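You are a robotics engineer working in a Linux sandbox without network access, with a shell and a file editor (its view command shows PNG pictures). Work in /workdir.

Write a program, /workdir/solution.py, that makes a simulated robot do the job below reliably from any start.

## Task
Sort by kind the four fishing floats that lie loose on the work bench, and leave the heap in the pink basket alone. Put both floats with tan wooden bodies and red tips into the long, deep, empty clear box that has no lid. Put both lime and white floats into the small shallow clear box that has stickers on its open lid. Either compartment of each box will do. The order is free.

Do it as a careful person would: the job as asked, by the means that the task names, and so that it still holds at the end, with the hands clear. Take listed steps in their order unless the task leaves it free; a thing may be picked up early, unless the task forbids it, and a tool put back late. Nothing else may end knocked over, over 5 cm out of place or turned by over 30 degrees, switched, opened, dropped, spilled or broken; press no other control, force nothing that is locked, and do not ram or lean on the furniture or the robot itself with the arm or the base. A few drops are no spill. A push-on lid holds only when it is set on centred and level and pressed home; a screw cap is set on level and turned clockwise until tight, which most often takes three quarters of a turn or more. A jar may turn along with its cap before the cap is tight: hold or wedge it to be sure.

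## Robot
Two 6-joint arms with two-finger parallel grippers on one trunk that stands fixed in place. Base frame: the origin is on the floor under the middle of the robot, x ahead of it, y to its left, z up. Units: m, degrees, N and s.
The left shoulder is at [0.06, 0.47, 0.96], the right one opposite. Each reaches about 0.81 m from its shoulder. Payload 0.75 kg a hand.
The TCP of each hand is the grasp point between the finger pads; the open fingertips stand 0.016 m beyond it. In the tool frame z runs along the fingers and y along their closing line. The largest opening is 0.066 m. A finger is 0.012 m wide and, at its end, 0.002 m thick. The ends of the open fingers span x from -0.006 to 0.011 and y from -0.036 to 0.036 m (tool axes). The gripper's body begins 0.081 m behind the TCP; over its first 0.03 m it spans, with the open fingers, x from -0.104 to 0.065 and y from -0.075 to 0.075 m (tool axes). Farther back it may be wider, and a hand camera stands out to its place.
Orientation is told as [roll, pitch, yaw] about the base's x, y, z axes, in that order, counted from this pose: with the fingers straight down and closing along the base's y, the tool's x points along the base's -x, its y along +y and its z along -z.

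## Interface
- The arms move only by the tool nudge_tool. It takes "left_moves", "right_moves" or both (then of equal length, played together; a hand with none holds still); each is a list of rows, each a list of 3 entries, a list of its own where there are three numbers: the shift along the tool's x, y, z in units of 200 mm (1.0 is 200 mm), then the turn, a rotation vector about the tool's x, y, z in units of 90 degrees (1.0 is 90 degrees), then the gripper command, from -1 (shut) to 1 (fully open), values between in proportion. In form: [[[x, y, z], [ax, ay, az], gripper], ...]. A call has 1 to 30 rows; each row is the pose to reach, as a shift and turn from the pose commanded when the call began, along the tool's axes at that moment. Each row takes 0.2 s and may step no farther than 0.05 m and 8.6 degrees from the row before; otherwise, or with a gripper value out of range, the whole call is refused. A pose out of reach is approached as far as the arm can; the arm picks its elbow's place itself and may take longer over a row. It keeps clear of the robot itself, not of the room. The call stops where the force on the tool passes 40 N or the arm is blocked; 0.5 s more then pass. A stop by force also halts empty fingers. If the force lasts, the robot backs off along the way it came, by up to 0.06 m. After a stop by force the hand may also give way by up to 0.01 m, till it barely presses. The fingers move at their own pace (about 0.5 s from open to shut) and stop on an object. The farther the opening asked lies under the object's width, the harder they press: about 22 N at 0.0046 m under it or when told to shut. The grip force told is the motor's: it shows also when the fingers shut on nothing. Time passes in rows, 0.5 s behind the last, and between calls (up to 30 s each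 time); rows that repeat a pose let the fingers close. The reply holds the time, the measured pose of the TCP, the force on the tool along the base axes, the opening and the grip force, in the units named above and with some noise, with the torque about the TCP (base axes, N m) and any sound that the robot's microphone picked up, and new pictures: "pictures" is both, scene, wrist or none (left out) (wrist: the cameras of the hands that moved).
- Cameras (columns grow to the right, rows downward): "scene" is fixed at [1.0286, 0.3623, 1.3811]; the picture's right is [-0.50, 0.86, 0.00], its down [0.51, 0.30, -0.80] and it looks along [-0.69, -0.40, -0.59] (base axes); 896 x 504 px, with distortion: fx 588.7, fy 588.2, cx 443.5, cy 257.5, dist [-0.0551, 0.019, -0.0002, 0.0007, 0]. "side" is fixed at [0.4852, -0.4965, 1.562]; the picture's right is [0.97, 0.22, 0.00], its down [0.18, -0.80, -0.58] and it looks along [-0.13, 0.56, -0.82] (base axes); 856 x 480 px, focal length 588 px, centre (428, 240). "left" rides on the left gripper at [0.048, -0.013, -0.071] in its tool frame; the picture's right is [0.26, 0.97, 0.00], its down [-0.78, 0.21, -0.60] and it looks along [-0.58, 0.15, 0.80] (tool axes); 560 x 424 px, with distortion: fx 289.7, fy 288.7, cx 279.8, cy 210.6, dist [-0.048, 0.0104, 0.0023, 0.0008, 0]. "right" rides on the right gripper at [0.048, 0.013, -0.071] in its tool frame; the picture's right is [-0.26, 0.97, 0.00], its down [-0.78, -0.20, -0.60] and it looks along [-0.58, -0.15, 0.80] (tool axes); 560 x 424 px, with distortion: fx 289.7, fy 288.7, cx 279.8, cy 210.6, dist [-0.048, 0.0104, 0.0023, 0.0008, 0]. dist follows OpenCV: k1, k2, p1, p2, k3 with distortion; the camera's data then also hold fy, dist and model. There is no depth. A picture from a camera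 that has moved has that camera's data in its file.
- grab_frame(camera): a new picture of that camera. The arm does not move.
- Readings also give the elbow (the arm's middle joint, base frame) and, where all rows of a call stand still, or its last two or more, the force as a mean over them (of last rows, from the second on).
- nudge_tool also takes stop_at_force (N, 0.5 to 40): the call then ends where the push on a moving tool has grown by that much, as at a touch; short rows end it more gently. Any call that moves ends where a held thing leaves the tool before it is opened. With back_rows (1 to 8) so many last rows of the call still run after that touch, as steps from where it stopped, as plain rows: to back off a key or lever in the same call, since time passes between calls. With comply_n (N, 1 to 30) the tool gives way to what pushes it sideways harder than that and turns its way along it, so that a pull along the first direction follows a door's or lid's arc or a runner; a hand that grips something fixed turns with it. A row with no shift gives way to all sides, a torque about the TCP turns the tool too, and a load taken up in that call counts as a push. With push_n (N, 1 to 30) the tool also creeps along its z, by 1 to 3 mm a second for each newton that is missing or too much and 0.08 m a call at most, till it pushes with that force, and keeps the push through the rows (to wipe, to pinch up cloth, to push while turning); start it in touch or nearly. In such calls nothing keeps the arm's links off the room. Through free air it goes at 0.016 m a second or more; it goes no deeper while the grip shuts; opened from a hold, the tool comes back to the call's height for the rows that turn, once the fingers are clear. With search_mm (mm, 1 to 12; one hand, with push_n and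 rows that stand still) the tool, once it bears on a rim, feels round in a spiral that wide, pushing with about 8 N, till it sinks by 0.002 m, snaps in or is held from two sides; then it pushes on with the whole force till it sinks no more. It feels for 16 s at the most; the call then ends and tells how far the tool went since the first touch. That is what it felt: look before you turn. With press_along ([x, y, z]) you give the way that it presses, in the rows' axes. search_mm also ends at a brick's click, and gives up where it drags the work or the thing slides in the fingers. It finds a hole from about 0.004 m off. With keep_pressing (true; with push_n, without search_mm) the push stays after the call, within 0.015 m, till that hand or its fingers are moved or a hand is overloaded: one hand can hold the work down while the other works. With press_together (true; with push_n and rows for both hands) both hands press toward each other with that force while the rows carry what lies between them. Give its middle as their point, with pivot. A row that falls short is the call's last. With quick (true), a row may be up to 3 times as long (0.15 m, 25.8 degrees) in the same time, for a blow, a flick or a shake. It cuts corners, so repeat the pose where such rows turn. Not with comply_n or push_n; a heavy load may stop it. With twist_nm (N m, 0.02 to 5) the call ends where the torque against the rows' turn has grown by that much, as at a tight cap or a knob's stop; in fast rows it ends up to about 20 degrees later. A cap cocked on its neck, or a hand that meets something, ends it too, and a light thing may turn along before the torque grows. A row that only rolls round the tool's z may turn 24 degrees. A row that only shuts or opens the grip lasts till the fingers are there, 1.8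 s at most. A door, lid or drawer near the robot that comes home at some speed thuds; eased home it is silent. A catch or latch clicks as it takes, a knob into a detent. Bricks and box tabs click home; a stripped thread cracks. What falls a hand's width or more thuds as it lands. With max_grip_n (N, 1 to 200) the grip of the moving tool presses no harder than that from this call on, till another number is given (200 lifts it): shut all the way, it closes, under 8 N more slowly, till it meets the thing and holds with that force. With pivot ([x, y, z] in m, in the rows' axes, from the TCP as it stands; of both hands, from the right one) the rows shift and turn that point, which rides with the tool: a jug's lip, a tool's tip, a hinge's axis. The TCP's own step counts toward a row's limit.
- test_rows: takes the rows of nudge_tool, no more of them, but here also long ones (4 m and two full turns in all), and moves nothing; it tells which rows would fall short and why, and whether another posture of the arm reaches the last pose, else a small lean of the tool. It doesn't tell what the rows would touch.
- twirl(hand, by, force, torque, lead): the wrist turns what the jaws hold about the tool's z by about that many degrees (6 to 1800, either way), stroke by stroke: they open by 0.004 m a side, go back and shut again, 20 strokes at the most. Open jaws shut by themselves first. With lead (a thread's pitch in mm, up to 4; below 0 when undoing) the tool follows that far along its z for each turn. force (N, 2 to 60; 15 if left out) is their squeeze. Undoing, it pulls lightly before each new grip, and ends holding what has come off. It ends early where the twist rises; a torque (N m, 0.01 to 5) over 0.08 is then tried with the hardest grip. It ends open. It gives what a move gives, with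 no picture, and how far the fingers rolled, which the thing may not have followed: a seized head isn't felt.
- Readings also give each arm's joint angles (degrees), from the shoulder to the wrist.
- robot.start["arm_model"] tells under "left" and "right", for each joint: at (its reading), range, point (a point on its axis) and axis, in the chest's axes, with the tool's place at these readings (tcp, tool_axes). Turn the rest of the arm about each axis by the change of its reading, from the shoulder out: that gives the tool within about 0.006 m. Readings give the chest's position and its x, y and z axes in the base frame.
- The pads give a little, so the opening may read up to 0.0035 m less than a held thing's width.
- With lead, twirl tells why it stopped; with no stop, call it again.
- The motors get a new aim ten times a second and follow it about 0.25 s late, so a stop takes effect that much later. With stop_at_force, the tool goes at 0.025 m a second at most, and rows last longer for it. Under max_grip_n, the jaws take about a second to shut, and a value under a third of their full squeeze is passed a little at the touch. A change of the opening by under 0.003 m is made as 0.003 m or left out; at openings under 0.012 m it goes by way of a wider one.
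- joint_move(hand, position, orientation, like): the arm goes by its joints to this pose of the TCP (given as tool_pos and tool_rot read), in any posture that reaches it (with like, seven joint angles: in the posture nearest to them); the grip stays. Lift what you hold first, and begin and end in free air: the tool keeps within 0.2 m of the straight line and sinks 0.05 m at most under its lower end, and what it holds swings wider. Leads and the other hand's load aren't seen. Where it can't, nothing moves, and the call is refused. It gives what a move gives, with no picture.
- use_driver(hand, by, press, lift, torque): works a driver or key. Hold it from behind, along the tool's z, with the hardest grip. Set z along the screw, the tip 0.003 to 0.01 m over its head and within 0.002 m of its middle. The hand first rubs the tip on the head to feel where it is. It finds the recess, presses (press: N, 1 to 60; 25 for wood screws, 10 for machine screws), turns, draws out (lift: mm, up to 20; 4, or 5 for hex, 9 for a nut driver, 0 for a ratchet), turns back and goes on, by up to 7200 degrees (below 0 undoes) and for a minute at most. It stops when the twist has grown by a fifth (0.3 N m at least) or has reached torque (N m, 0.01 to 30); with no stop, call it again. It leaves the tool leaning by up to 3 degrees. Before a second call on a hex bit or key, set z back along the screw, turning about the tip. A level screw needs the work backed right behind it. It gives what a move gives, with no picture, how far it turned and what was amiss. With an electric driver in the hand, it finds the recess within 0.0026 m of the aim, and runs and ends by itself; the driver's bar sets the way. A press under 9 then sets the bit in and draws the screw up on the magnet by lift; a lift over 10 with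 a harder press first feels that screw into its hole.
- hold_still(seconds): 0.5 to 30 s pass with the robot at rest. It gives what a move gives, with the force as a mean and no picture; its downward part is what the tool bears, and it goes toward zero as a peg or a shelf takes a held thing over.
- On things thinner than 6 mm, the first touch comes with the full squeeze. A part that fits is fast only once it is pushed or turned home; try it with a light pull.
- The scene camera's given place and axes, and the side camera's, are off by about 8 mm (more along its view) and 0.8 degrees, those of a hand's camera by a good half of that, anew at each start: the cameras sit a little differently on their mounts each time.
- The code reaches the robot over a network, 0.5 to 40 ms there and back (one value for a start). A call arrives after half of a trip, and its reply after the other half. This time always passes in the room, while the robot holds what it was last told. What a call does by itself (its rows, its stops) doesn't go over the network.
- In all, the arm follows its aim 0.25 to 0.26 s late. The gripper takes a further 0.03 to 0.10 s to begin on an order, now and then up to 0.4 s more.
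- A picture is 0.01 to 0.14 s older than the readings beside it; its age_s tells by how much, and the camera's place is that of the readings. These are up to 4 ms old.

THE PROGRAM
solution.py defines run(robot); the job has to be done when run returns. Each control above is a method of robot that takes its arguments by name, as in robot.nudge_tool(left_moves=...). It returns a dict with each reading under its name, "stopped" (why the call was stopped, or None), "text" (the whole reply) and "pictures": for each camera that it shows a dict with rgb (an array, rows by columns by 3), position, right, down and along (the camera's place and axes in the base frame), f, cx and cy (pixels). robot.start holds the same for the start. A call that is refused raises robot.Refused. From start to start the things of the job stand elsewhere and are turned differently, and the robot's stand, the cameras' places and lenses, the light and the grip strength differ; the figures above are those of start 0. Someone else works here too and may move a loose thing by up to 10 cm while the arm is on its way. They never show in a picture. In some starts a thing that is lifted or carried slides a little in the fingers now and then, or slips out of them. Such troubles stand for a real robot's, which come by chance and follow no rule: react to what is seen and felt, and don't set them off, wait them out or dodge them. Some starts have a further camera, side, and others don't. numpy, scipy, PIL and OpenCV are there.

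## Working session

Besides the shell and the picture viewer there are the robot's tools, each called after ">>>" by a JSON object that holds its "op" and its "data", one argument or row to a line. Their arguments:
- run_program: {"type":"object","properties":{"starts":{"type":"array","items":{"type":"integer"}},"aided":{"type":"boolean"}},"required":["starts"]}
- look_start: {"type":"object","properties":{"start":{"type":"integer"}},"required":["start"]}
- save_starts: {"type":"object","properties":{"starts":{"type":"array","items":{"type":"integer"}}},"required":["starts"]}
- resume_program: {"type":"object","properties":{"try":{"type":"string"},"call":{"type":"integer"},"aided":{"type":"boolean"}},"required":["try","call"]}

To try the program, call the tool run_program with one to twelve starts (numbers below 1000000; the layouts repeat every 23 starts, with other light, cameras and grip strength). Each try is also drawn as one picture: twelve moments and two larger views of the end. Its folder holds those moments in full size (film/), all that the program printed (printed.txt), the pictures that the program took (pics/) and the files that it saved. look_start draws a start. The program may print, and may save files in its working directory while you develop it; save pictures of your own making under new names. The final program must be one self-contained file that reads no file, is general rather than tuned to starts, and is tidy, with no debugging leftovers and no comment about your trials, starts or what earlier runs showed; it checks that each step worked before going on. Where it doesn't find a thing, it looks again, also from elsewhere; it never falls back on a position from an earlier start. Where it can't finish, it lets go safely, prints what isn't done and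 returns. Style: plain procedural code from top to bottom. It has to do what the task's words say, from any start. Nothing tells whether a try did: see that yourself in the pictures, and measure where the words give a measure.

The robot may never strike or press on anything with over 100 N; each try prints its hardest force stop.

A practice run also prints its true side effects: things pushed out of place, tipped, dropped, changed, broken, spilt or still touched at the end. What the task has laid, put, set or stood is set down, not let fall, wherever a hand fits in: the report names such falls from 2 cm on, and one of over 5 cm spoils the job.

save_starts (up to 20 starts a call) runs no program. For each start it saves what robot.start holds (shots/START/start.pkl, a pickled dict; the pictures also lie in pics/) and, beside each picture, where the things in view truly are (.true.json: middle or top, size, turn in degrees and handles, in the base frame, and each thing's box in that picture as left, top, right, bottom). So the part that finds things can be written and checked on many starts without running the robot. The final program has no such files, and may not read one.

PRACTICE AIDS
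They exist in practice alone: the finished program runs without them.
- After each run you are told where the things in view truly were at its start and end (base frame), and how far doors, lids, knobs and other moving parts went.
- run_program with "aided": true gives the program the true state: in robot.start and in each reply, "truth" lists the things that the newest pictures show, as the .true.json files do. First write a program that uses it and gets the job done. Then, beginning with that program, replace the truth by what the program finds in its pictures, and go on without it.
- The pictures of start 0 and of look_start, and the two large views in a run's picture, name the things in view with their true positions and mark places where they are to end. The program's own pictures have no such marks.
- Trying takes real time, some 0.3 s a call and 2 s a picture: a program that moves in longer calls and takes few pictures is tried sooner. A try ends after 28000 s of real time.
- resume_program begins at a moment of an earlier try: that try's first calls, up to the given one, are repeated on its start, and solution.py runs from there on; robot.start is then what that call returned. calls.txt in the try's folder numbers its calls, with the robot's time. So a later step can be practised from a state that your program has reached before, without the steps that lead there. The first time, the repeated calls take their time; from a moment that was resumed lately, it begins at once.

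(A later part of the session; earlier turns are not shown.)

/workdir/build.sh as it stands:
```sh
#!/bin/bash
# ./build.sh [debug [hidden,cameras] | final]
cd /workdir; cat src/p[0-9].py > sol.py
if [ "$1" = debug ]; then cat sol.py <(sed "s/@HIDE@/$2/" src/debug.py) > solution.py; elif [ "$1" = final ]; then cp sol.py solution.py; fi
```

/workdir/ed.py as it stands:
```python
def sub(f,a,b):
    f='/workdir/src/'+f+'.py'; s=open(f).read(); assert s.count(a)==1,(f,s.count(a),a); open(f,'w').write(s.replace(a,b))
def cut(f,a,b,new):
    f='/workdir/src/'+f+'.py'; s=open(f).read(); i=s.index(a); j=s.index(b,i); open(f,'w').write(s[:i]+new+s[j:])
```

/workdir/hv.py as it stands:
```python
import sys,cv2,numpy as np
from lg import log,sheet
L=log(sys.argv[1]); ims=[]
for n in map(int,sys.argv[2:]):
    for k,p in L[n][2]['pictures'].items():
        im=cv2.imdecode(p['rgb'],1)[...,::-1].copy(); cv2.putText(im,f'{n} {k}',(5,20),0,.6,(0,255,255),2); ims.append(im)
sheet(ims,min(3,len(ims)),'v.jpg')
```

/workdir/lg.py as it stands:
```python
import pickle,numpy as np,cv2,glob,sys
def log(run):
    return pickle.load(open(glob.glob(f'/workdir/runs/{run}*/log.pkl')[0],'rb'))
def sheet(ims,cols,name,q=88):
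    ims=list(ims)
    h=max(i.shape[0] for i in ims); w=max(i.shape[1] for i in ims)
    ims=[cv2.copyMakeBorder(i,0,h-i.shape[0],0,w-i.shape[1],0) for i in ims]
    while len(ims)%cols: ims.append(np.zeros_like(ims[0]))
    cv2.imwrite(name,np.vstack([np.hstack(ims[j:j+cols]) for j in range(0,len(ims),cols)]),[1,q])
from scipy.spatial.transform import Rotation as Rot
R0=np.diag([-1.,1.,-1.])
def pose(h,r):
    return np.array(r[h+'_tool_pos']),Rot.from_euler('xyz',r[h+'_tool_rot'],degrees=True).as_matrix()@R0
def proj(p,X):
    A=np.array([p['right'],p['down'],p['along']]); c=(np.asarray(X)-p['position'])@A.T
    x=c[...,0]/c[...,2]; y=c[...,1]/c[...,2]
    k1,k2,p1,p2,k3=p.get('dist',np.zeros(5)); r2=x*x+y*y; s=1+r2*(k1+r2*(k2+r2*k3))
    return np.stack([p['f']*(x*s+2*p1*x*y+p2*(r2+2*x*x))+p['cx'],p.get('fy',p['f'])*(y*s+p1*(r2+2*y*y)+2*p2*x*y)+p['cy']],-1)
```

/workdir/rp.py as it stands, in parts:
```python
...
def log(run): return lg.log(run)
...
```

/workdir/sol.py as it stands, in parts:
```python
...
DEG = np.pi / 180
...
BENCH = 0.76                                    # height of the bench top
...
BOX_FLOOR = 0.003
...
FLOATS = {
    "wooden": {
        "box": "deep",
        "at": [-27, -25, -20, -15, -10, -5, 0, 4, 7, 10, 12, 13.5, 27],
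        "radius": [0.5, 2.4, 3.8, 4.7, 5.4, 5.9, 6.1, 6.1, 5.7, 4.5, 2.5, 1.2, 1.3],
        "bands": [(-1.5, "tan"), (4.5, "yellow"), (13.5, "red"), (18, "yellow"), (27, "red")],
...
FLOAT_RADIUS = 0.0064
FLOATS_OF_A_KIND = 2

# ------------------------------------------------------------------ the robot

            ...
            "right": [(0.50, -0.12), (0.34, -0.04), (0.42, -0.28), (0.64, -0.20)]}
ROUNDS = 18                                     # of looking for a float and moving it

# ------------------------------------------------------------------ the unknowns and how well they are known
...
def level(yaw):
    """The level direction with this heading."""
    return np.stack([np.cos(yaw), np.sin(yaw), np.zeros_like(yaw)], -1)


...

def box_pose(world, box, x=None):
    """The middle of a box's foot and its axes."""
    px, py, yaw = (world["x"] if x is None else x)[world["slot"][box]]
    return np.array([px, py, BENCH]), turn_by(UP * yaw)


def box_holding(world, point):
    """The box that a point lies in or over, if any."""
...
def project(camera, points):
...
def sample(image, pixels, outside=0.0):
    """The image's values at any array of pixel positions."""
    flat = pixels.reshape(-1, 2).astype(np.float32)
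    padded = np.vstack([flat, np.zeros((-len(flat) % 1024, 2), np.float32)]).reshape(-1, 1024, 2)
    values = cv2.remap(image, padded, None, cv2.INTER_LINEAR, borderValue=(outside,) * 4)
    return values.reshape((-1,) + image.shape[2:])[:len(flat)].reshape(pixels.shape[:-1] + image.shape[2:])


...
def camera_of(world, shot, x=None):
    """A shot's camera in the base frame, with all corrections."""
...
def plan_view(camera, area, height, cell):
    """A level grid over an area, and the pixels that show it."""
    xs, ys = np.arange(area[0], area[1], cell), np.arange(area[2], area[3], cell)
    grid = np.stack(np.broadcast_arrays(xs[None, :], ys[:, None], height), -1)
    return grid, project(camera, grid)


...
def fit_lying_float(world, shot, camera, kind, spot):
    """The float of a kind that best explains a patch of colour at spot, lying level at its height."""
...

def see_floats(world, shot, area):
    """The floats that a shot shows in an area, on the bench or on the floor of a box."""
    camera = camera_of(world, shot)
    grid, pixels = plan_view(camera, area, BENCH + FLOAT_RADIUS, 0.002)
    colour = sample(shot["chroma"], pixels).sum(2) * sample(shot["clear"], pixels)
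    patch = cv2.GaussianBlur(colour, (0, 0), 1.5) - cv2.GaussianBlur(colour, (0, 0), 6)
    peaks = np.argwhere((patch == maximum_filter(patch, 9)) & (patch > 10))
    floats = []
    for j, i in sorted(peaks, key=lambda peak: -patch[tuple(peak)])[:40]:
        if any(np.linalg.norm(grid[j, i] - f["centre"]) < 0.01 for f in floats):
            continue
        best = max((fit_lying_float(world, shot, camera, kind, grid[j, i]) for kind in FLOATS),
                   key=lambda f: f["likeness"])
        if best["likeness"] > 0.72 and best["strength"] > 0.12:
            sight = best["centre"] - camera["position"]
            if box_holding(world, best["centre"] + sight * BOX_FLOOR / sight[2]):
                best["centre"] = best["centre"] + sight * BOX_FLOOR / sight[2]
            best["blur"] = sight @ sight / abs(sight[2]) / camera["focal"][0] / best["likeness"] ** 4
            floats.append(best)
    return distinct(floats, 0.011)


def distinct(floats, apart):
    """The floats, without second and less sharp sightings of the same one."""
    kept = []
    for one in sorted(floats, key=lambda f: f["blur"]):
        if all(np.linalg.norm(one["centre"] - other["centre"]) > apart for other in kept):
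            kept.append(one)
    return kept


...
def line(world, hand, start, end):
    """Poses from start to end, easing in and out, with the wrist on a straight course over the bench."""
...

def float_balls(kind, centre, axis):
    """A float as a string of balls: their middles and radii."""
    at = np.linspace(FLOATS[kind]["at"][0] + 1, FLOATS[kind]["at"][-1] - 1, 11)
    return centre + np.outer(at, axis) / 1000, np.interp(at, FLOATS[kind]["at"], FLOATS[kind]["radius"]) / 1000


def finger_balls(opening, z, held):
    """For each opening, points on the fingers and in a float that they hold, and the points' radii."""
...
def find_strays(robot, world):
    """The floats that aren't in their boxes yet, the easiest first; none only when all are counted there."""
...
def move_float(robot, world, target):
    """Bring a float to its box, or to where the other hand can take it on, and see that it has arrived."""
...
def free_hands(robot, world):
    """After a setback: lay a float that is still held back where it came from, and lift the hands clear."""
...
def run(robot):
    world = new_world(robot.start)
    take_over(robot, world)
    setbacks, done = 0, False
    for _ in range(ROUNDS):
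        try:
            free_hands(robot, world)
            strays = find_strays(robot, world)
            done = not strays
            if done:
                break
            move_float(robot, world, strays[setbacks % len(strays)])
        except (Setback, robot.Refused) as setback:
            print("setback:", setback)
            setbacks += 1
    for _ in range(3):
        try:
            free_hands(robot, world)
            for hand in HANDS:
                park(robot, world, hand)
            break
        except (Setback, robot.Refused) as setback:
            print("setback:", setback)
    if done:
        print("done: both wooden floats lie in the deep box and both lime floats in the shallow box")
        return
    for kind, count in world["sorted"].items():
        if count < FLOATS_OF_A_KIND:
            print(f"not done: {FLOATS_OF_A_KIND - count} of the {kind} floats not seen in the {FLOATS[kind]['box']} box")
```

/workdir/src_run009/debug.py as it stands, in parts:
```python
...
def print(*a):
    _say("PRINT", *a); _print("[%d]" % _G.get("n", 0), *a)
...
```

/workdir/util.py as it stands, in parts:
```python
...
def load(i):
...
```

>>> {"op": "run_program", "data": {
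  "starts": [21,22,19,17,15,13],
  "aided": true
}}

```text
start 21: the program ran to its end; ended at 309 s after 169 calls; force stops 0; side effects: none; picture: runs/010_start21/film.png
truly, at the start (base frame, m): wooden float middle [0.657, 0.243, 0.766], turned -38.0 degrees; deep sorting box middle [0.707, 0.147, 0.791], turned -136.0 degrees; wooden float middle [0.52, 0.136, 0.766], turned -13.0 degrees; large lime float middle [0.503, 0.031, 0.767], turned 152.0 degrees; labelled sorting box middle [0.513, -0.126, 0.775], turned -57.0 degrees; large lime float middle [0.385, -0.085, 0.767], turned -122.0 degrees; labelled sorting box lid middle [0.59, -0.076, 0.785], turned to 179.5 degrees (shut 0.0, open 182.0)
truly, at the end (base frame, m): wooden float middle [0.672, 0.097, 0.769], turned -65.0 degrees; deep sorting box middle [0.706, 0.148, 0.791], turned -137.0 degrees; wooden float middle [0.694, 0.116, 0.769], turned -46.0 degrees; large lime float middle [0.501, -0.104, 0.77], turned -93.0 degrees; labelled sorting box middle [0.513, -0.126, 0.775], turned -57.0 degrees; large lime float middle [0.519, -0.162, 0.77], turned 153.0 degrees; dish cloth middle [0.545, -0.575, 0.801], its own corners [[0.536, -0.41, 0.801], [0.383, -0.577, 0.802], [0.552, -0.733, 0.801], [0.704, -0.565, 0.801]], 100% lying open
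truly, parts that move: labelled sorting box lid turns from 0 (shut) to 182 (open) degrees: 179.5 at the start, 179.5 to 179.5 on the way, 179.5 at the end; scale tare button slides from 0 (shut) to 2 (open) mm: -0 at the start, -0 to -0 on the way, -0 at the end; swivel box lid turns from 0 (shut) to 182 (open) degrees: -0 at the start, -0 to -0 on the way, -0 at the end
[50] a lime float is set down in the shallow box
[89] a wooden float is set down in the deep box
[126] a wooden float is set down in the deep box
[160] a lime float is set down in the shallow box
[169] done: both wooden floats lie in the deep box and both lime floats in the shallow box

start 22: the program ran to its end; ended at 355 s after 200 calls; force stops 0; side effects: none; picture: runs/010_start22/film.png
truly, at the start (base frame, m): wooden float middle [0.638, 0.255, 0.766], turned 83.0 degrees; deep sorting box middle [0.595, 0.046, 0.791], turned 44.0 degrees; wooden float middle [0.589, 0.197, 0.766], turned -35.0 degrees; large lime float middle [0.475, 0.112, 0.767], turned 140.0 degrees; labelled sorting box middle [0.489, -0.182, 0.775], turned 99.0 degrees; large lime float middle [0.326, -0.011, 0.767], turned 156.0 degrees; labelled sorting box lid middle [0.398, -0.197, 0.785], turned to 179.5 degrees (shut 0.0, open 182.0); white jar lid middle [0.654, -0.046, 0.767], turned -135.0 degrees
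truly, at the end (base frame, m): wooden float middle [0.577, 0.011, 0.769], turned 135.0 degrees; deep sorting box middle [0.593, 0.044, 0.791], turned 44.0 degrees; wooden float middle [0.557, -0.008, 0.769], turned -47.0 degrees; large lime float middle [0.506, -0.218, 0.77], turned 140.0 degrees; labelled sorting box middle [0.489, -0.182, 0.775], turned 99.0 degrees; large lime float middle [0.478, -0.156, 0.77], turned -167.0 degrees; labelled sorting box lid middle [0.398, -0.196, 0.785], turned to 179.5 degrees (shut 0.0, open 182.0); dish cloth middle [0.474, -0.575, 0.801], its own corners [[0.465, -0.41, 0.801], [0.312, -0.578, 0.802], [0.481, -0.733, 0.801], [0.633, -0.565, 0.801]], 100% lying open; test glass middle [0.707, -0.311, 0.822], turned -135.0 degrees
truly, parts that move: labelled sorting box lid turns from 0 (shut) to 182 (open) degrees: 179.5 at the start, 179.5 to 179.5 on the way, 179.5 at the end; scale tare button slides from 0 (shut) to 2 (open) mm: -0 at the start, -0 to -0 on the way, -0 at the end; swivel box lid turns from 0 (shut) to 182 (open) degrees: -0 at the start, -0 to -0 on the way, -0 at the end
[51] a lime float is set down in the shallow box
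[87] a wooden float is set down in the deep box
[124] a wooden float is set down in the deep box
[157] a lime float is set down for the other hand
[191] a lime float is set down in the shallow box
[200] done: both wooden floats lie in the deep box and both lime floats in the shallow box

start 19: the program ran to its end; ended at 361 s after 201 calls; force stops 0; side effects: none; picture: runs/010_start19/film.png
truly, at the start (base frame, m): wooden float middle [0.604, 0.278, 0.766], turned -136.0 degrees; deep sorting box middle [0.676, 0.141, 0.791], turned -132.0 degrees; wooden float middle [0.482, 0.178, 0.766], turned -142.0 degrees; large lime float middle [0.422, 0.109, 0.767], turned -34.0 degrees; labelled sorting box middle [0.56, -0.136, 0.775], turned 40.0 degrees; large lime float middle [0.372, 0.058, 0.767], turned -144.0 degrees; labelled sorting box lid middle [0.501, -0.066, 0.785], turned to 179.5 degrees (shut 0.0, open 182.0); white jar lid middle [0.689, -0.011, 0.767], turned -135.0 degrees
truly, at the end (base frame, m): wooden float middle [0.643, 0.088, 0.769], turned 141.0 degrees; deep sorting box middle [0.676, 0.141, 0.791], turned -132.0 degrees; wooden float middle [0.661, 0.107, 0.769], turned -29.0 degrees; large lime float middle [0.52, -0.146, 0.77], turned -107.0 degrees; labelled sorting box middle [0.56, -0.136, 0.775], turned 40.0 degrees; large lime float middle [0.534, -0.159, 0.769], turned -173.0 degrees; dish cloth middle [0.509, -0.54, 0.801], its own corners [[0.5, -0.374, 0.801], [0.348, -0.542, 0.802], [0.516, -0.698, 0.801], [0.669, -0.53, 0.801]], 100% lying open; labelled sorting box lid middle [0.501, -0.066, 0.785], turned to 179.5 degrees (shut 0.0, open 182.0)
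truly, parts that move: labelled sorting box lid turns from 0 (shut) to 182 (open) degrees: 179.5 at the start, 179.5 to 179.5 on the way, 179.5 at the end; scale tare button slides from 0 (shut) to 2 (open) mm: -0 at the start, -0 to -0 on the way, -0 at the end; swivel box lid turns from 0 (shut) to 182 (open) degrees: -0 at the start, -0 to -0 on the way, -0 at the end; top right small parts cabinet drawer slides from 0 (shut) to 117 (open) mm: 0 at the start, 0 to 0 on the way, 0 at the end
[57] a wooden float is set down in the deep box
[94] a wooden float is set down in the deep box
[126] a lime float is set down in the shallow box
[160] a lime float is set down for the other hand
[192] a lime float is set down in the shallow box
[201] done: both wooden floats lie in the deep box and both lime floats in the shallow box

start 17: the program ran to its end; ended at 1868 s after 850 calls; force stops 0; side effects: none; picture: runs/010_start17/film.png
truly, at the start (base frame, m): wooden float middle [0.669, 0.265, 0.766], turned 104.0 degrees; deep sorting box middle [0.622, 0.085, 0.791], turned -135.0 degrees; wooden float middle [0.594, 0.18, 0.766], turned -152.0 degrees; large lime float middle [0.38, 0.052, 0.767], turned -146.0 degrees; labelled sorting box middle [0.489, -0.143, 0.775], turned -51.0 degrees; large lime float middle [0.4, -0.066, 0.767], turned 116.0 degrees; labelled sorting box lid middle [0.561, -0.086, 0.785], turned to 179.5 degrees (shut 0.0, open 182.0); white jar lid middle [0.654, -0.046, 0.767], turned -135.0 degrees
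truly, at the end (base frame, m): wooden float middle [0.589, 0.039, 0.769], turned 128.0 degrees; deep sorting box middle [0.622, 0.085, 0.791], turned -135.0 degrees; wooden float middle [0.6, 0.046, 0.769], turned 135.0 degrees; large lime float middle [0.512, -0.163, 0.77], turned -145.0 degrees; labelled sorting box middle [0.489, -0.143, 0.775], turned -51.0 degrees; large lime float middle [0.473, -0.114, 0.77], turned 170.0 degrees; dish cloth middle [0.474, -0.575, 0.801], its own corners [[0.465, -0.41, 0.801], [0.312, -0.578, 0.802], [0.481, -0.733, 0.801], [0.633, -0.565, 0.801]], 100% lying open; test glass middle [0.707, -0.311, 0.822], turned -135.0 degrees
truly, parts that move: labelled sorting box lid turns from 0 (shut) to 182 (open) degrees: 179.5 at the start, 179.5 to 179.5 on the way, 179.5 at the end; scale tare button slides from 0 (shut) to 2 (open) mm: -0 at the start, -0 to -0 on the way, -0 at the end; swivel box lid turns from 0 (shut) to 182 (open) degrees: -0 at the start, -0 to -0 on the way, -0 at the end; top right small parts cabinet drawer slides from 0 (shut) to 117 (open) mm: 0 at the start, 0 to 0 on the way, 0 at the end; middle right small parts cabinet drawer slides from 0 (shut) to 117 (open) mm: 0 at the start, 0 to 0 on the way, 0 at the end
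[52] a lime float is set down in the shallow box
[86] a lime float is set down in the shallow box
[123] a wooden float is set down in the deep box
[163] setback: the wooden float isn't to be seen in the deep box
[212] setback: a float can't be found
[261] setback: a float can't be found
[310] setback: a float can't be found
[359] setback: a float can't be found
[408] setback: a float can't be found
[457] setback: a float can't be found
[506] setback: a float can't be found
[555] setback: a float can't be found
[604] setback: a float can't be found
[653] setback: a float can't be found
[702] setback: a float can't be found
[751] setback: a float can't be found
[800] setback: a float can't be found
[849] setback: a float can't be found
[850] not done: 2 of the wooden floats not seen in the deep box

start 15: the program ran to its end; ended at 281 s after 170 calls; force stops 0; side effects: none; picture: runs/010_start15/film.png
truly, at the start (base frame, m): wooden float middle [0.326, 0.218, 0.766], turned -94.0 degrees; deep sorting box middle [0.478, 0.169, 0.791], turned -85.0 degrees; wooden float middle [0.328, 0.071, 0.766], turned 55.0 degrees; large lime float middle [0.304, -0.021, 0.767], turned -115.0 degrees; labelled sorting box middle [0.466, -0.173, 0.775], turned 24.0 degrees; large lime float middle [0.341, -0.201, 0.767], turned 84.0 degrees; labelled sorting box lid middle [0.428, -0.089, 0.785], turned to 179.5 degrees (shut 0.0, open 182.0); red jar lid middle [0.6, 0.13, 0.767], turned -90.0 degrees; white jar lid middle [0.595, 0.03, 0.767], turned -90.0 degrees; mobile phone middle [0.586, 0.344, 0.764], turned -84.0 degrees; scale tare button middle [0.699, 0.035, 0.779], slid to -0.0 (shut 0.0, open 0.002)
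truly, at the end (base frame, m): wooden float middle [0.474, 0.225, 0.769], turned 6.0 degrees; deep sorting box middle [0.478, 0.169, 0.791], turned -85.0 degrees; wooden float middle [0.484, 0.113, 0.769], turned -176.0 degrees; large lime float middle [0.449, -0.202, 0.77], turned -115.0 degrees; labelled sorting box middle [0.466, -0.173, 0.775], turned 24.0 degrees; large lime float middle [0.496, -0.156, 0.77], turned -5.0 degrees; mobile phone middle [0.586, 0.344, 0.764], turned -84.0 degrees; labelled sorting box lid middle [0.428, -0.089, 0.785], turned to 179.6 degrees (shut 0.0, open 182.0); white bottle cap middle [0.64, 0.45, 0.766], turned -90.0 degrees
truly, parts that move: labelled sorting box lid turns from 0 (shut) to 182 (open) degrees: 179.5 at the start, 179.5 to 179.6 on the way, 179.6 at the end; scale tare button slides from 0 (shut) to 2 (open) mm: -0 at the start, -0 to -0 on the way, -0 at the end; swivel box lid turns from 0 (shut) to 182 (open) degrees: -0 at the start, -0 to -0 on the way, -0 at the end
[57] a wooden float is set down in the deep box
[89] a lime float is set down in the shallow box
[127] a wooden float is set down in the deep box
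[161] a lime float is set down in the shallow box
[170] done: both wooden floats lie in the deep box and both lime floats in the shallow box

start 13: the program ran to its end; ended at 304 s after 171 calls; force stops 0; side effects: none; picture: runs/010_start13/film.png
truly, at the start (base frame, m): wooden float middle [0.573, 0.226, 0.766], turned 38.0 degrees; deep sorting box middle [0.622, 0.085, 0.791], turned -135.0 degrees; wooden float middle [0.555, 0.148, 0.766], turned 0.0 degrees; large lime float middle [0.444, 0.048, 0.767], turned 65.0 degrees; labelled sorting box middle [0.543, -0.179, 0.775], turned 1.0 degrees; large lime float middle [0.274, -0.035, 0.767], turned -42.0 degrees; labelled sorting box lid middle [0.542, -0.087, 0.785], turned to 179.5 degrees (shut 0.0, open 182.0); white jar lid middle [0.654, -0.046, 0.767], turned -135.0 degrees
truly, at the end (base frame, m): wooden float middle [0.597, 0.037, 0.769], turned 143.0 degrees; deep sorting box middle [0.622, 0.085, 0.791], turned -135.0 degrees; wooden float middle [0.584, 0.025, 0.769], turned -36.0 degrees; large lime float middle [0.575, -0.187, 0.77], turned 152.0 degrees; labelled sorting box middle [0.542, -0.179, 0.775], turned 1.0 degrees; large lime float middle [0.509, -0.174, 0.77], turned 35.0 degrees; dish cloth middle [0.474, -0.575, 0.801], its own corners [[0.465, -0.41, 0.801], [0.312, -0.578, 0.802], [0.481, -0.733, 0.801], [0.633, -0.565, 0.801]], 100% lying open; labelled sorting box lid middle [0.541, -0.087, 0.785], turned to 179.8 degrees (shut 0.0, open 182.0); test glass middle [0.707, -0.311, 0.822], turned -135.0 degrees
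truly, parts that move: labelled sorting box lid turns from 0 (shut) to 182 (open) degrees: 179.5 at the start, 179.5 to 179.8 on the way, 179.8 at the end; scale tare button slides from 0 (shut) to 2 (open) mm: -0 at the start, -0 to -0 on the way, -0 at the end; swivel box lid turns from 0 (shut) to 182 (open) degrees: -0 at the start, -0 to -0 on the way, -0 at the end; top right small parts cabinet drawer slides from 0 (shut) to 117 (open) mm: 0 at the start, 0 to 0 on the way, 0 at the end
[52] a lime float is set down in the shallow box
[91] a wooden float is set down in the deep box
[127] a wooden float is set down in the deep box
[162] a lime float is set down in the shallow box
[171] done: both wooden floats lie in the deep box and both lime floats in the shallow box
```

```bash
cd /workdir; grep -v "drive\|absorb_box" runs/010_start17/trace.txt | awk -F'[][ ]+' '$2>=150 && $2<=185' | sed 's/  */ /g' | cut -c1-200
```

```text
[150 256.5] TRUTH wooden float [0.59, 0.04, 0.785] 138.0 8
[151 257.4] TRUTH wooden float [0.59, 0.04, 0.782] 137.0 8
[152 258.3] TRUTH wooden float [0.592, 0.039, 0.783] 137.0 8
[153 259.3] TRUTH wooden float [0.591, 0.04, 0.781] 137.0 8
[153 259.3] lower short -0.9 (0.2s)
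[154 260.4] TRUTH wooden float [0.589, 0.039, 0.769] 128.0 45
[154 260.4] TRUTH wooden float [0.6, 0.047, 0.769] 134.0 50
[154 260.4] set_fingers left 0.021 -> 0.0214 0.0N z 792.5 (0.0s)
[155 262.9] TRUTH wooden float [0.6, 0.046, 0.769] 135.0 45
[156 264.5] set_fingers left 0.066 -> 0.0660 0.1N z 873.1 (0.0s)
[158 267.4] match_known_box left deep 46/50 x15 0.64 (0.1s)
[158 267.4] match_known_box left shallow 4/6 x1 0.10 (0.1s)
[158 267.4] see_floats left (0.1s)
[160 271.8] match_known_box left deep 52/58 x20 0.74 (0.1s)
[160 271.8] match_known_box left shallow 10/13 x2 0.15 (0.0s)
[160 271.8] see_floats left (0.2s)
[163 279.6] match_known_box left deep 54/60 x24 0.66 (0.1s)
[163 279.6] match_known_box left shallow 41/57 x20 0.61 (0.1s)
[163 279.6] search_box left shallow 40/57 0.60 [ 483. -146. -53.] (0.8s)
[163 279.6] see_floats left lime [ 469.9 -119. 769.4] 148 L0.87 S0.7 (0.2s)
[163 279.6] PRINT setback: the wooden float isn't to be seen in the deep box
[166 285.1] match_known_box scene deep 62/62 x24 0.92 (0.1s)
[166 285.1] match_known_box scene shallow 64/65 x29 1.02 (0.1s)
[166 285.1] see_floats scene lime [ 470.1 -115.1 769.4] 169 L0.89 S0.7 | lime [ 507.5 -160.8 769.4] 217 L0.89 S0.7 (0.3s)
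[166 285.1] match_known_box side deep 57/62 x24 0.80 (0.1s)
[166 285.1] match_known_box side shallow 60/65 x26 0.94 (0.1s)
[166 285.1] see_floats side lime [ 470.7 -117.8 769.4] 171 L0.87 S0.7 | lime [ 508.4 -163.8 769.4] 214 L0.85 S0.7 | wooden [585.2 36.2 769.4] 131 L0.76 S0.5 (0.8s)
[168 290.8] match_known_box left deep 42/49 x12 0.59 (0.1s)
[168 290.8] match_known_box left shallow 5/6 x2 0.09 (0.1s)
[168 290.8] see_floats left (0.2s)
[170 295.1] match_known_box left deep 57/58 x24 0.77 (0.1s)
[170 295.1] match_known_box left shallow 10/13 x2 0.15 (0.1s)
[170 295.1] see_floats left (0.1s)
[173 303.0] match_known_box left deep 54/60 x24 0.67 (0.1s)
[173 303.0] match_known_box left shallow 41/58 x20 0.62 (0.1s)
[173 303.0] search_box left shallow 48/58 0.65 [ 483. -146. -51.] (0.7s)
[173 303.0] see_floats left lime [ 467.4 -116.7 769.4] 333 L0.82 S0.6 (0.1s)
[176 311.5] match_known_box right deep 59/59 x24 0.82 (0.1s)
[176 311.5] match_known_box right shallow 62/65 x27 0.96 (0.1s)
[176 311.5] see_floats right lime [ 507.9 -162. 769.4] 215 L0.96 S0.9 | lime [ 470.7 -114.4 769.4] 169 L0.94 S0.9 (0.3s)
[179 318.8] match_known_box left deep 34/45 x8 0.45 (0.1s)
[179 318.8] search_box left deep 42/45 0.51 [623. 84. 45.] (0.7s)
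[179 318.8] match_known_box left shallow 0/0 x0 0.00 (0.1s)
[179 318.8] see_floats left wooden [595.6 44.6 769.4] 136 L0.72 S0.5 (0.1s)
[181 322.4] match_known_box left deep 32/49 x4 0.37 (0.1s)
[181 322.4] search_box left deep 34/50 0.38 [619. 81. 44.] (0.6s)
[181 322.4] match_known_box left shallow 47/63 x19 0.71 (0.1s)
[181 322.4] search_box left shallow 48/63 0.71 [ 485. -146. -52.] (0.8s)
[181 322.4] see_floats left lime [ 474.3 -120.4 769.4] 172 L0.84 S0.6 | lime [ 513.8 -169. 769.4] 217 L0.84 S0.3 (0.5s)
[183 327.5] match_known_box left deep 17/17 x8 0.22 (0.1s)
[183 327.5] match_known_box left shallow 0/0 x0 0.00 (0.0s)
[183 327.5] see_floats left (0.2s)
[185 331.2] match_known_box left deep 1/2 x0 0.06 (0.1s)
[185 331.2] match_known_box left shallow 0/0 x0 0.00 (0.0s)
[185 331.2] see_floats left (0.1s)
```

```bash
cd /workdir && python hv.py 010_start17 158 160 163 176 179 181
```

```text
(no output)
```

View /workdir/v.jpg

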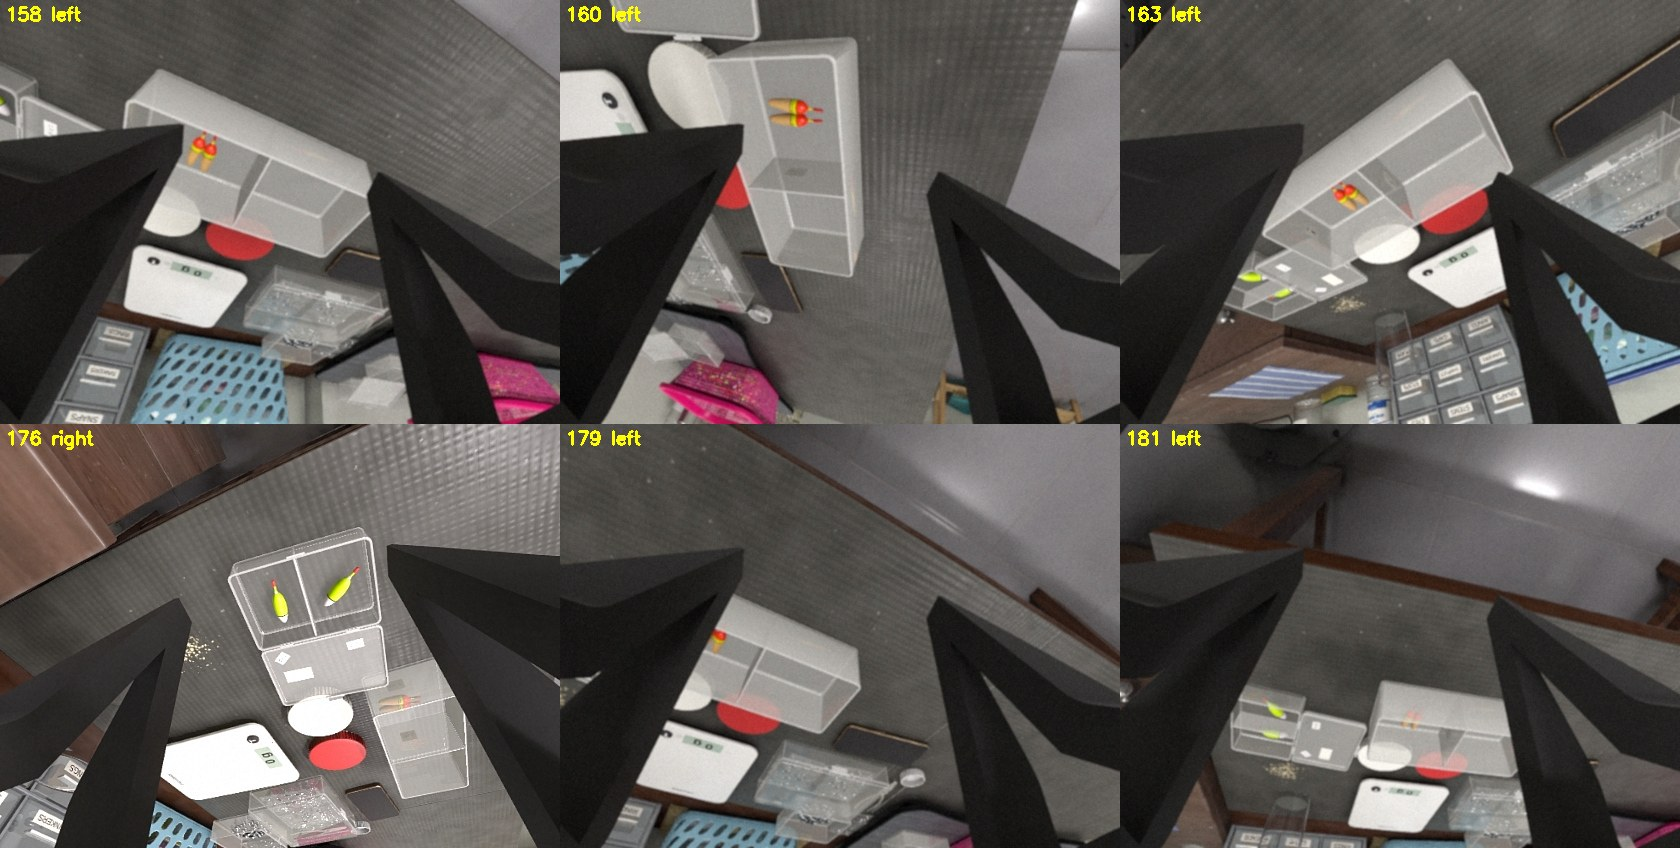

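```bash
cd /workdir && cp sol.py sol_old.py && python - <<'E'
from ed import *
blk='''def float_balls(kind, centre, axis):
    """A float as a string of balls: their middles and radii."""
    at = np.linspace(FLOATS[kind]["at"][0] + 1, FLOATS[kind]["at"][-1] - 1, 11)
    return centre + np.outer(at, axis) / 1000, np.interp(at, FLOATS[kind]["at"], FLOATS[kind]["radius"]) / 1000


'''
sub('p4',blk,'')
sub('p1','def box_pose(',blk+'def box_pose(')
cut('p2','def see_floats(','def distinct(','''def masked(shot, camera, one):
    """A shot without what a float covers in it."""
    clear = shot["clear"].copy()
    middles, sizes = float_balls(one["kind"], one["centre"], level(one["yaw"]))
    scale = camera["focal"][0] / np.linalg.norm(one["centre"] - camera["position"])
    pixels = np.rint(project(camera, middles)).astype(int).tolist()
    for a, b, size in zip(pixels, pixels[1:], (sizes[1:] + sizes[:-1]) / 2):
        cv2.line(clear, a, b, 0, max(1, round(2 * size * scale)))
    return dict(shot, clear=clear)


def fit_patch(world, shot, camera, spot):
    """The float that explains a patch of colour, or the two that do if they lie side by side."""
    def fit(view, spots):
        return max((fit_lying_float(world, view, camera, kind, at) for kind in FLOATS for at in spots),
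                   key=lambda one: one["likeness"])

    single = fit(shot, [spot])
    if single["likeness"] < 0.5:
        return []
    aside = 2 * FLOAT_RADIUS * level(single["yaw"] + 90 * DEG)
    pair = [single, fit(masked(shot, camera, single), [single["centre"] + aside, single["centre"] - aside])]
    for _ in range(3):
        if pair[1]["likeness"] > 0.5:
            pair = [pair[1], fit(masked(shot, camera, pair[1]), [pair[0]["centre"]])]
    if min(one["likeness"] for one in pair) > max(single["likeness"] - 0.03, LEAST_LIKENESS):
        if min(one["strength"] for one in pair) > 0.5 * max(one["strength"] for one in pair):
            return pair
    return [single]


def see_floats(world, shot, area):
    """The floats that a shot shows in an area, on the bench or on the floor of a box."""
    camera = camera_of(world, shot)
    grid, pixels = plan_view(camera, area, BENCH + FLOAT_RADIUS, 0.002)
    colour = sample(shot["chroma"], pixels).sum(2) * sample(shot["clear"], pixels)
    patch = cv2.GaussianBlur(colour, (0, 0), 1.5) - cv2.GaussianBlur(colour, (0, 0), 6)
    peaks = np.argwhere((patch == maximum_filter(patch, 9)) & (patch > 10))
    floats = []
    for j, i in sorted(peaks, key=lambda peak: -patch[tuple(peak)])[:40]:
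        if all(np.linalg.norm(grid[j, i] - one["centre"]) > 0.01 for one in floats):
            floats += [one for one in fit_patch(world, shot, camera, grid[j, i])
                       if one["likeness"] > LEAST_LIKENESS and one["strength"] > 0.12]
    for one in floats:
        sight = one["centre"] - camera["position"]
        if box_holding(world, one["centre"] + sight * BOX_FLOOR / sight[2]):
            one["centre"] = one["centre"] + sight * BOX_FLOOR / sight[2]
        one["blur"] = sight @ sight / abs(sight[2]) / camera["focal"][0] / one["likeness"] ** 4
    return distinct(floats, 0.009)


''')
sub('p1','FLOATS_OF_A_KIND = 2\n','FLOATS_OF_A_KIND = 2\nLEAST_LIKENESS = 0.72                           # the correlation at which a patch of colour is taken for a float\n')
E
./build.sh; cat > t27.py <<'E'
import sys,time,numpy as np
import rp,sol as S,sol_old as O
from sol import DEG
def fl(f): return '%s(%d,%d) %.0f L%.2f S%.1f'%(f['kind'][0],*(f['centre'][:2]*1000),f['yaw']/DEG%360,f['likeness'],f['strength'])
for n in map(int,sys.argv[2:]):
    w,shot,im=rp.at(sys.argv[1],n)
    t=time.time(); a=S.see_floats(w,shot,S.WORK_AREA); t=time.time()-t
    print(n,shot['name'],'%.1fs'%t,' | '.join(map(fl,a)))
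E
OMP_NUM_THREADS=1 python t27.py 010_start17 158 160 163 165 166 168 170 173 176 179 181
```

```text
158 left 0.4s w(595,45) 135 L0.87 S0.7 | w(585,38) 128 L0.86 S0.7
160 left 0.4s w(585,38) 127 L0.90 S0.7 | w(595,46) 135 L0.90 S0.7
163 left 0.7s w(595,44) 136 L0.84 S0.7 | w(584,37) 131 L0.82 S0.6 | l(471,-117) 165 L0.89 S0.7 | l(510,-166) 210 L0.82 S0.5
165 scene 0.6s l(470,-114) 170 L0.89 S0.7 | w(583,37) 128 L0.86 S0.6 | l(507,-160) 216 L0.88 S0.7 | w(594,46) 137 L0.82 S0.5
166 side 1.3s l(470,-117) 169 L0.87 S0.7 | l(509,-163) 214 L0.85 S0.7 | w(585,36) 131 L0.77 S0.5
168 left 0.4s w(595,45) 135 L0.87 S0.6 | w(585,37) 128 L0.85 S0.6
170 left 0.4s w(585,38) 127 L0.91 S0.7 | w(595,45) 134 L0.90 S0.6
173 left 1.4s w(595,44) 136 L0.84 S0.7 | w(584,36) 131 L0.81 S0.6 | l(471,-118) 168 L0.87 S0.7 | l(510,-167) 210 L0.81 S0.5
176 right 1.0s l(507,-162) 215 L0.96 S0.9 | l(470,-114) 168 L0.94 S0.9 | w(584,38) 128 L0.78 S0.2 | w(595,45) 134 L0.79 S0.2
179 left 0.4s 
181 left 1.0s l(475,-121) 172 L0.84 S0.6 | l(514,-170) 217 L0.84 S0.3
```

```bash
cd /workdir && cat > t28.py <<'E'
import sys,time,glob,os,pickle,numpy as np
import rp,lg,sol as S,sol_old as O
from sol import DEG
from scipy.optimize import linear_sum_assignment as lsa
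lg.log=lambda run: pickle.load(open(f'/workdir/runs/{run}/log.pkl','rb'))
def fl(f): return '%s(%d,%d) %.0f L%.2f S%.1f'%(f['kind'][0],*(f['centre'][:2]*1000),f['yaw']/DEG%360,f['likeness'],f['strength'])
tot={}
for run in sys.argv[1:]:
    L=rp.log(run)
    for n,(name,kw,r,s) in enumerate(L[:215]):
        if name!='grab_frame' or len(s['calibrated'])<2 or any(s['held'].values()): continue
        w,shot,im=rp.at(run,n)
        T=[t for t in r.get('truth') or [] if 'float' in t['name']]
        for M in (O,S):
            a=M.see_floats(w,shot,S.WORK_AREA)
            C=np.array([[np.hypot(*(f['centre'][:2]-t['centre'][:2]))+(('lime' in t['name'])!=(f['kind']=='lime')) for t in T] for f in a]).reshape(len(a),len(T))
            i,j=lsa(np.minimum(C,.03)); ok=C[i,j]<0.028
            k=tot.setdefault((M.__name__,shot['name'] in S.HANDS),[0,0,0]); k[0]+=len(T); k[1]+=int(ok.sum()); k[2]+=len(a)-int(ok.sum())
            if M is S:
                bad=[fl(f) for q,f in enumerate(a) if q not in i[ok]]
                if bad: print(run,n,shot['name'],'FALSE',bad,[np.round(np.array(t['centre'][:2])*1000).astype(int).tolist() for t in T],flush=True)
print(tot)
E
export OMP_NUM_THREADS=1; R=($(ls runs | grep "^0\(08\|09\|10\)")); (timeout 560 python t28.py ${R[@]:0:8} > o1.txt 2>&1 & timeout 560 python t28.py ${R[@]:8} > o2.txt 2>&1; wait); cat o1.txt o2.txt | cut -c1-220
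```

```text
{('sol_old', True): [456, 230, 0], ('sol', True): [456, 234, 0], ('sol_old', False): [272, 239, 0], ('sol', False): [272, 246, 0]}
009_start8 93 left FALSE ['l(442,-160) 107 L0.86 S0.7'] [[643, 81], [527, 239], [446, -125], [364, -65]]
{('sol_old', True): [624, 297, 1], ('sol', True): [624, 323, 1], ('sol_old', False): [324, 291, 0], ('sol', False): [324, 303, 0]}
```

```bash
cd /workdir && cat > ev.py <<'E'
# events per run: things moved while not held, falls at release, slides in the fingers
import sys,glob,pickle,numpy as np
from scipy.optimize import linear_sum_assignment as lsa
for d in sorted(sum([glob.glob('/workdir/runs/'+a+'*') for a in sys.argv[1:]],[])):
    L=pickle.load(open(d+'/log.pkl','rb')); known={}; out=[]; falls=[]; lastheld=None; prevw={}
    for n,(name,kw,r,s) in enumerate(L):
        T=[t for t in r.get('truth') or [] if 'float' in t['name'] or t['name'].endswith('sorting box')]
        for nm in set(t['name'] for t in T):
            new=np.array([t['centre'] for t in T if t['name']==nm]); old=known.setdefault(nm,[])
            if not old: known[nm]=list(new); continue
            C=np.linalg.norm(new[:,None]-np.array(old)[None],axis=2); i,j=lsa(np.sqrt(C))
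            for a in range(len(new)):
                if a not in i: old.append(new[a])
            for a,b in zip(i,j):
                if 'float' in nm and len(old)<2 and C[a,b]>0.03 and new[a][2]<0.775 and old[b][2]<0.775: old.append(new[a]); continue
                if 'box' in nm and C[a,b]>0.0015: out.append('%d %s %.0fmm'%(n,nm[:4],C[a,b]*1e3))
                if 'float' in nm and C[a,b]>0.012 and new[a][2]<0.772 and old[b][2]<0.772: out.append('%d %s moved %.0fmm'%(n,nm[:6],C[a,b]*1e3))
                if 'float' in nm and new[a][2]<old[b][2]-0.002 and name=='nudge_tool' and ('max_grip_n' in kw or r.get('stopped')): falls.append('%d:%.0f'%(n,(old[b][2]-new[a][2])*1e3))
                old[b]=new[a]
        if r.get('stopped'): out.append('%d STOP %s'%(n,r['stopped'][:70]))
    print(d.split('/')[-1],'falls',' '.join(falls),'|','; '.join(out))
E
python ev.py 008 009 010 | cut -c1-260
```

```text
008_start1 falls 86:6 117:4 147:6 | 86 wooden moved 16mm
008_start2 falls 49:11 82:3 119:13 | 
008_start3 falls 45:4 81:6 127:8 162:11 | 
009_start10 falls 115:6 163:23 202:17 267:24 292:7 345:10 | 25 deep 54mm; 78 STOP stopped in row 3 (left hand): the force on the tool passed its limit a; 115 STOP stopped in row 4 (left hand): the force on the tool passed its limit a; 117 STOP stopped in row 3
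009_start11 falls 53:3 90:5 121:4 169:7 | 25 deep 59mm
009_start4 falls 49:9 85:10 | 
009_start5 falls 50:7 86:10 117:7 149:4 | 
009_start6 falls 45:7 80:10 115:4 150:6 | 56 deep 100mm
009_start7 falls 81:6 147:6 180:4 | 
009_start8 falls 50:6 82:3 120:12 151:7 | 
009_start9 falls 44:5 68:7 117:10 154:8 230:13 | 68 STOP stopped in row 4 (left hand): the force on the tool passed its limit a; 181 STOP stopped in row 3 (left hand): the force on the tool passed its limit a; 183 STOP stopped in row 5 (left hand): the force o
010_start13 falls 48:8 87:9 123:13 | 
010_start15 falls 85:3 157:8 | 
010_start17 falls 47:4 82:7 119:7 154:12 | 
010_start19 falls 53:14 90:12 122:4 188:10 | 
010_start21 falls 46:8 84:18 122:16 156:7 | 
010_start22 falls 47:6 83:9 120:3 | 120 deep 3mm
```

```bash
cd /workdir && python - <<'E'
from ed import *
cut('p5','    setbacks, done = 0, False','    for _ in range(3):\n        try:\n            free_hands','''    setbacks, done = [], False
    for _ in range(ROUNDS):
        try:
            free_hands(robot, world)
            strays = find_strays(robot, world)
            done = not strays
            if done:
                break
            move_float(robot, world, strays[len(setbacks) % len(strays)])
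        except (Setback, robot.Refused) as setback:
            print("setback:", setback)
            setbacks.append(str(setback))
            if setbacks[-PATIENCE:] == [str(setback)] * PATIENCE:
                break
''')
sub('p1','''ROUNDS = 18                                     # of looking for a float and moving it
''','''ROUNDS = 22                                     # of looking for a float and moving it
PATIENCE = 6                                    # the same setback so many times running ends the job
''')
E
./build.sh debug
```

```text
(no output)
```

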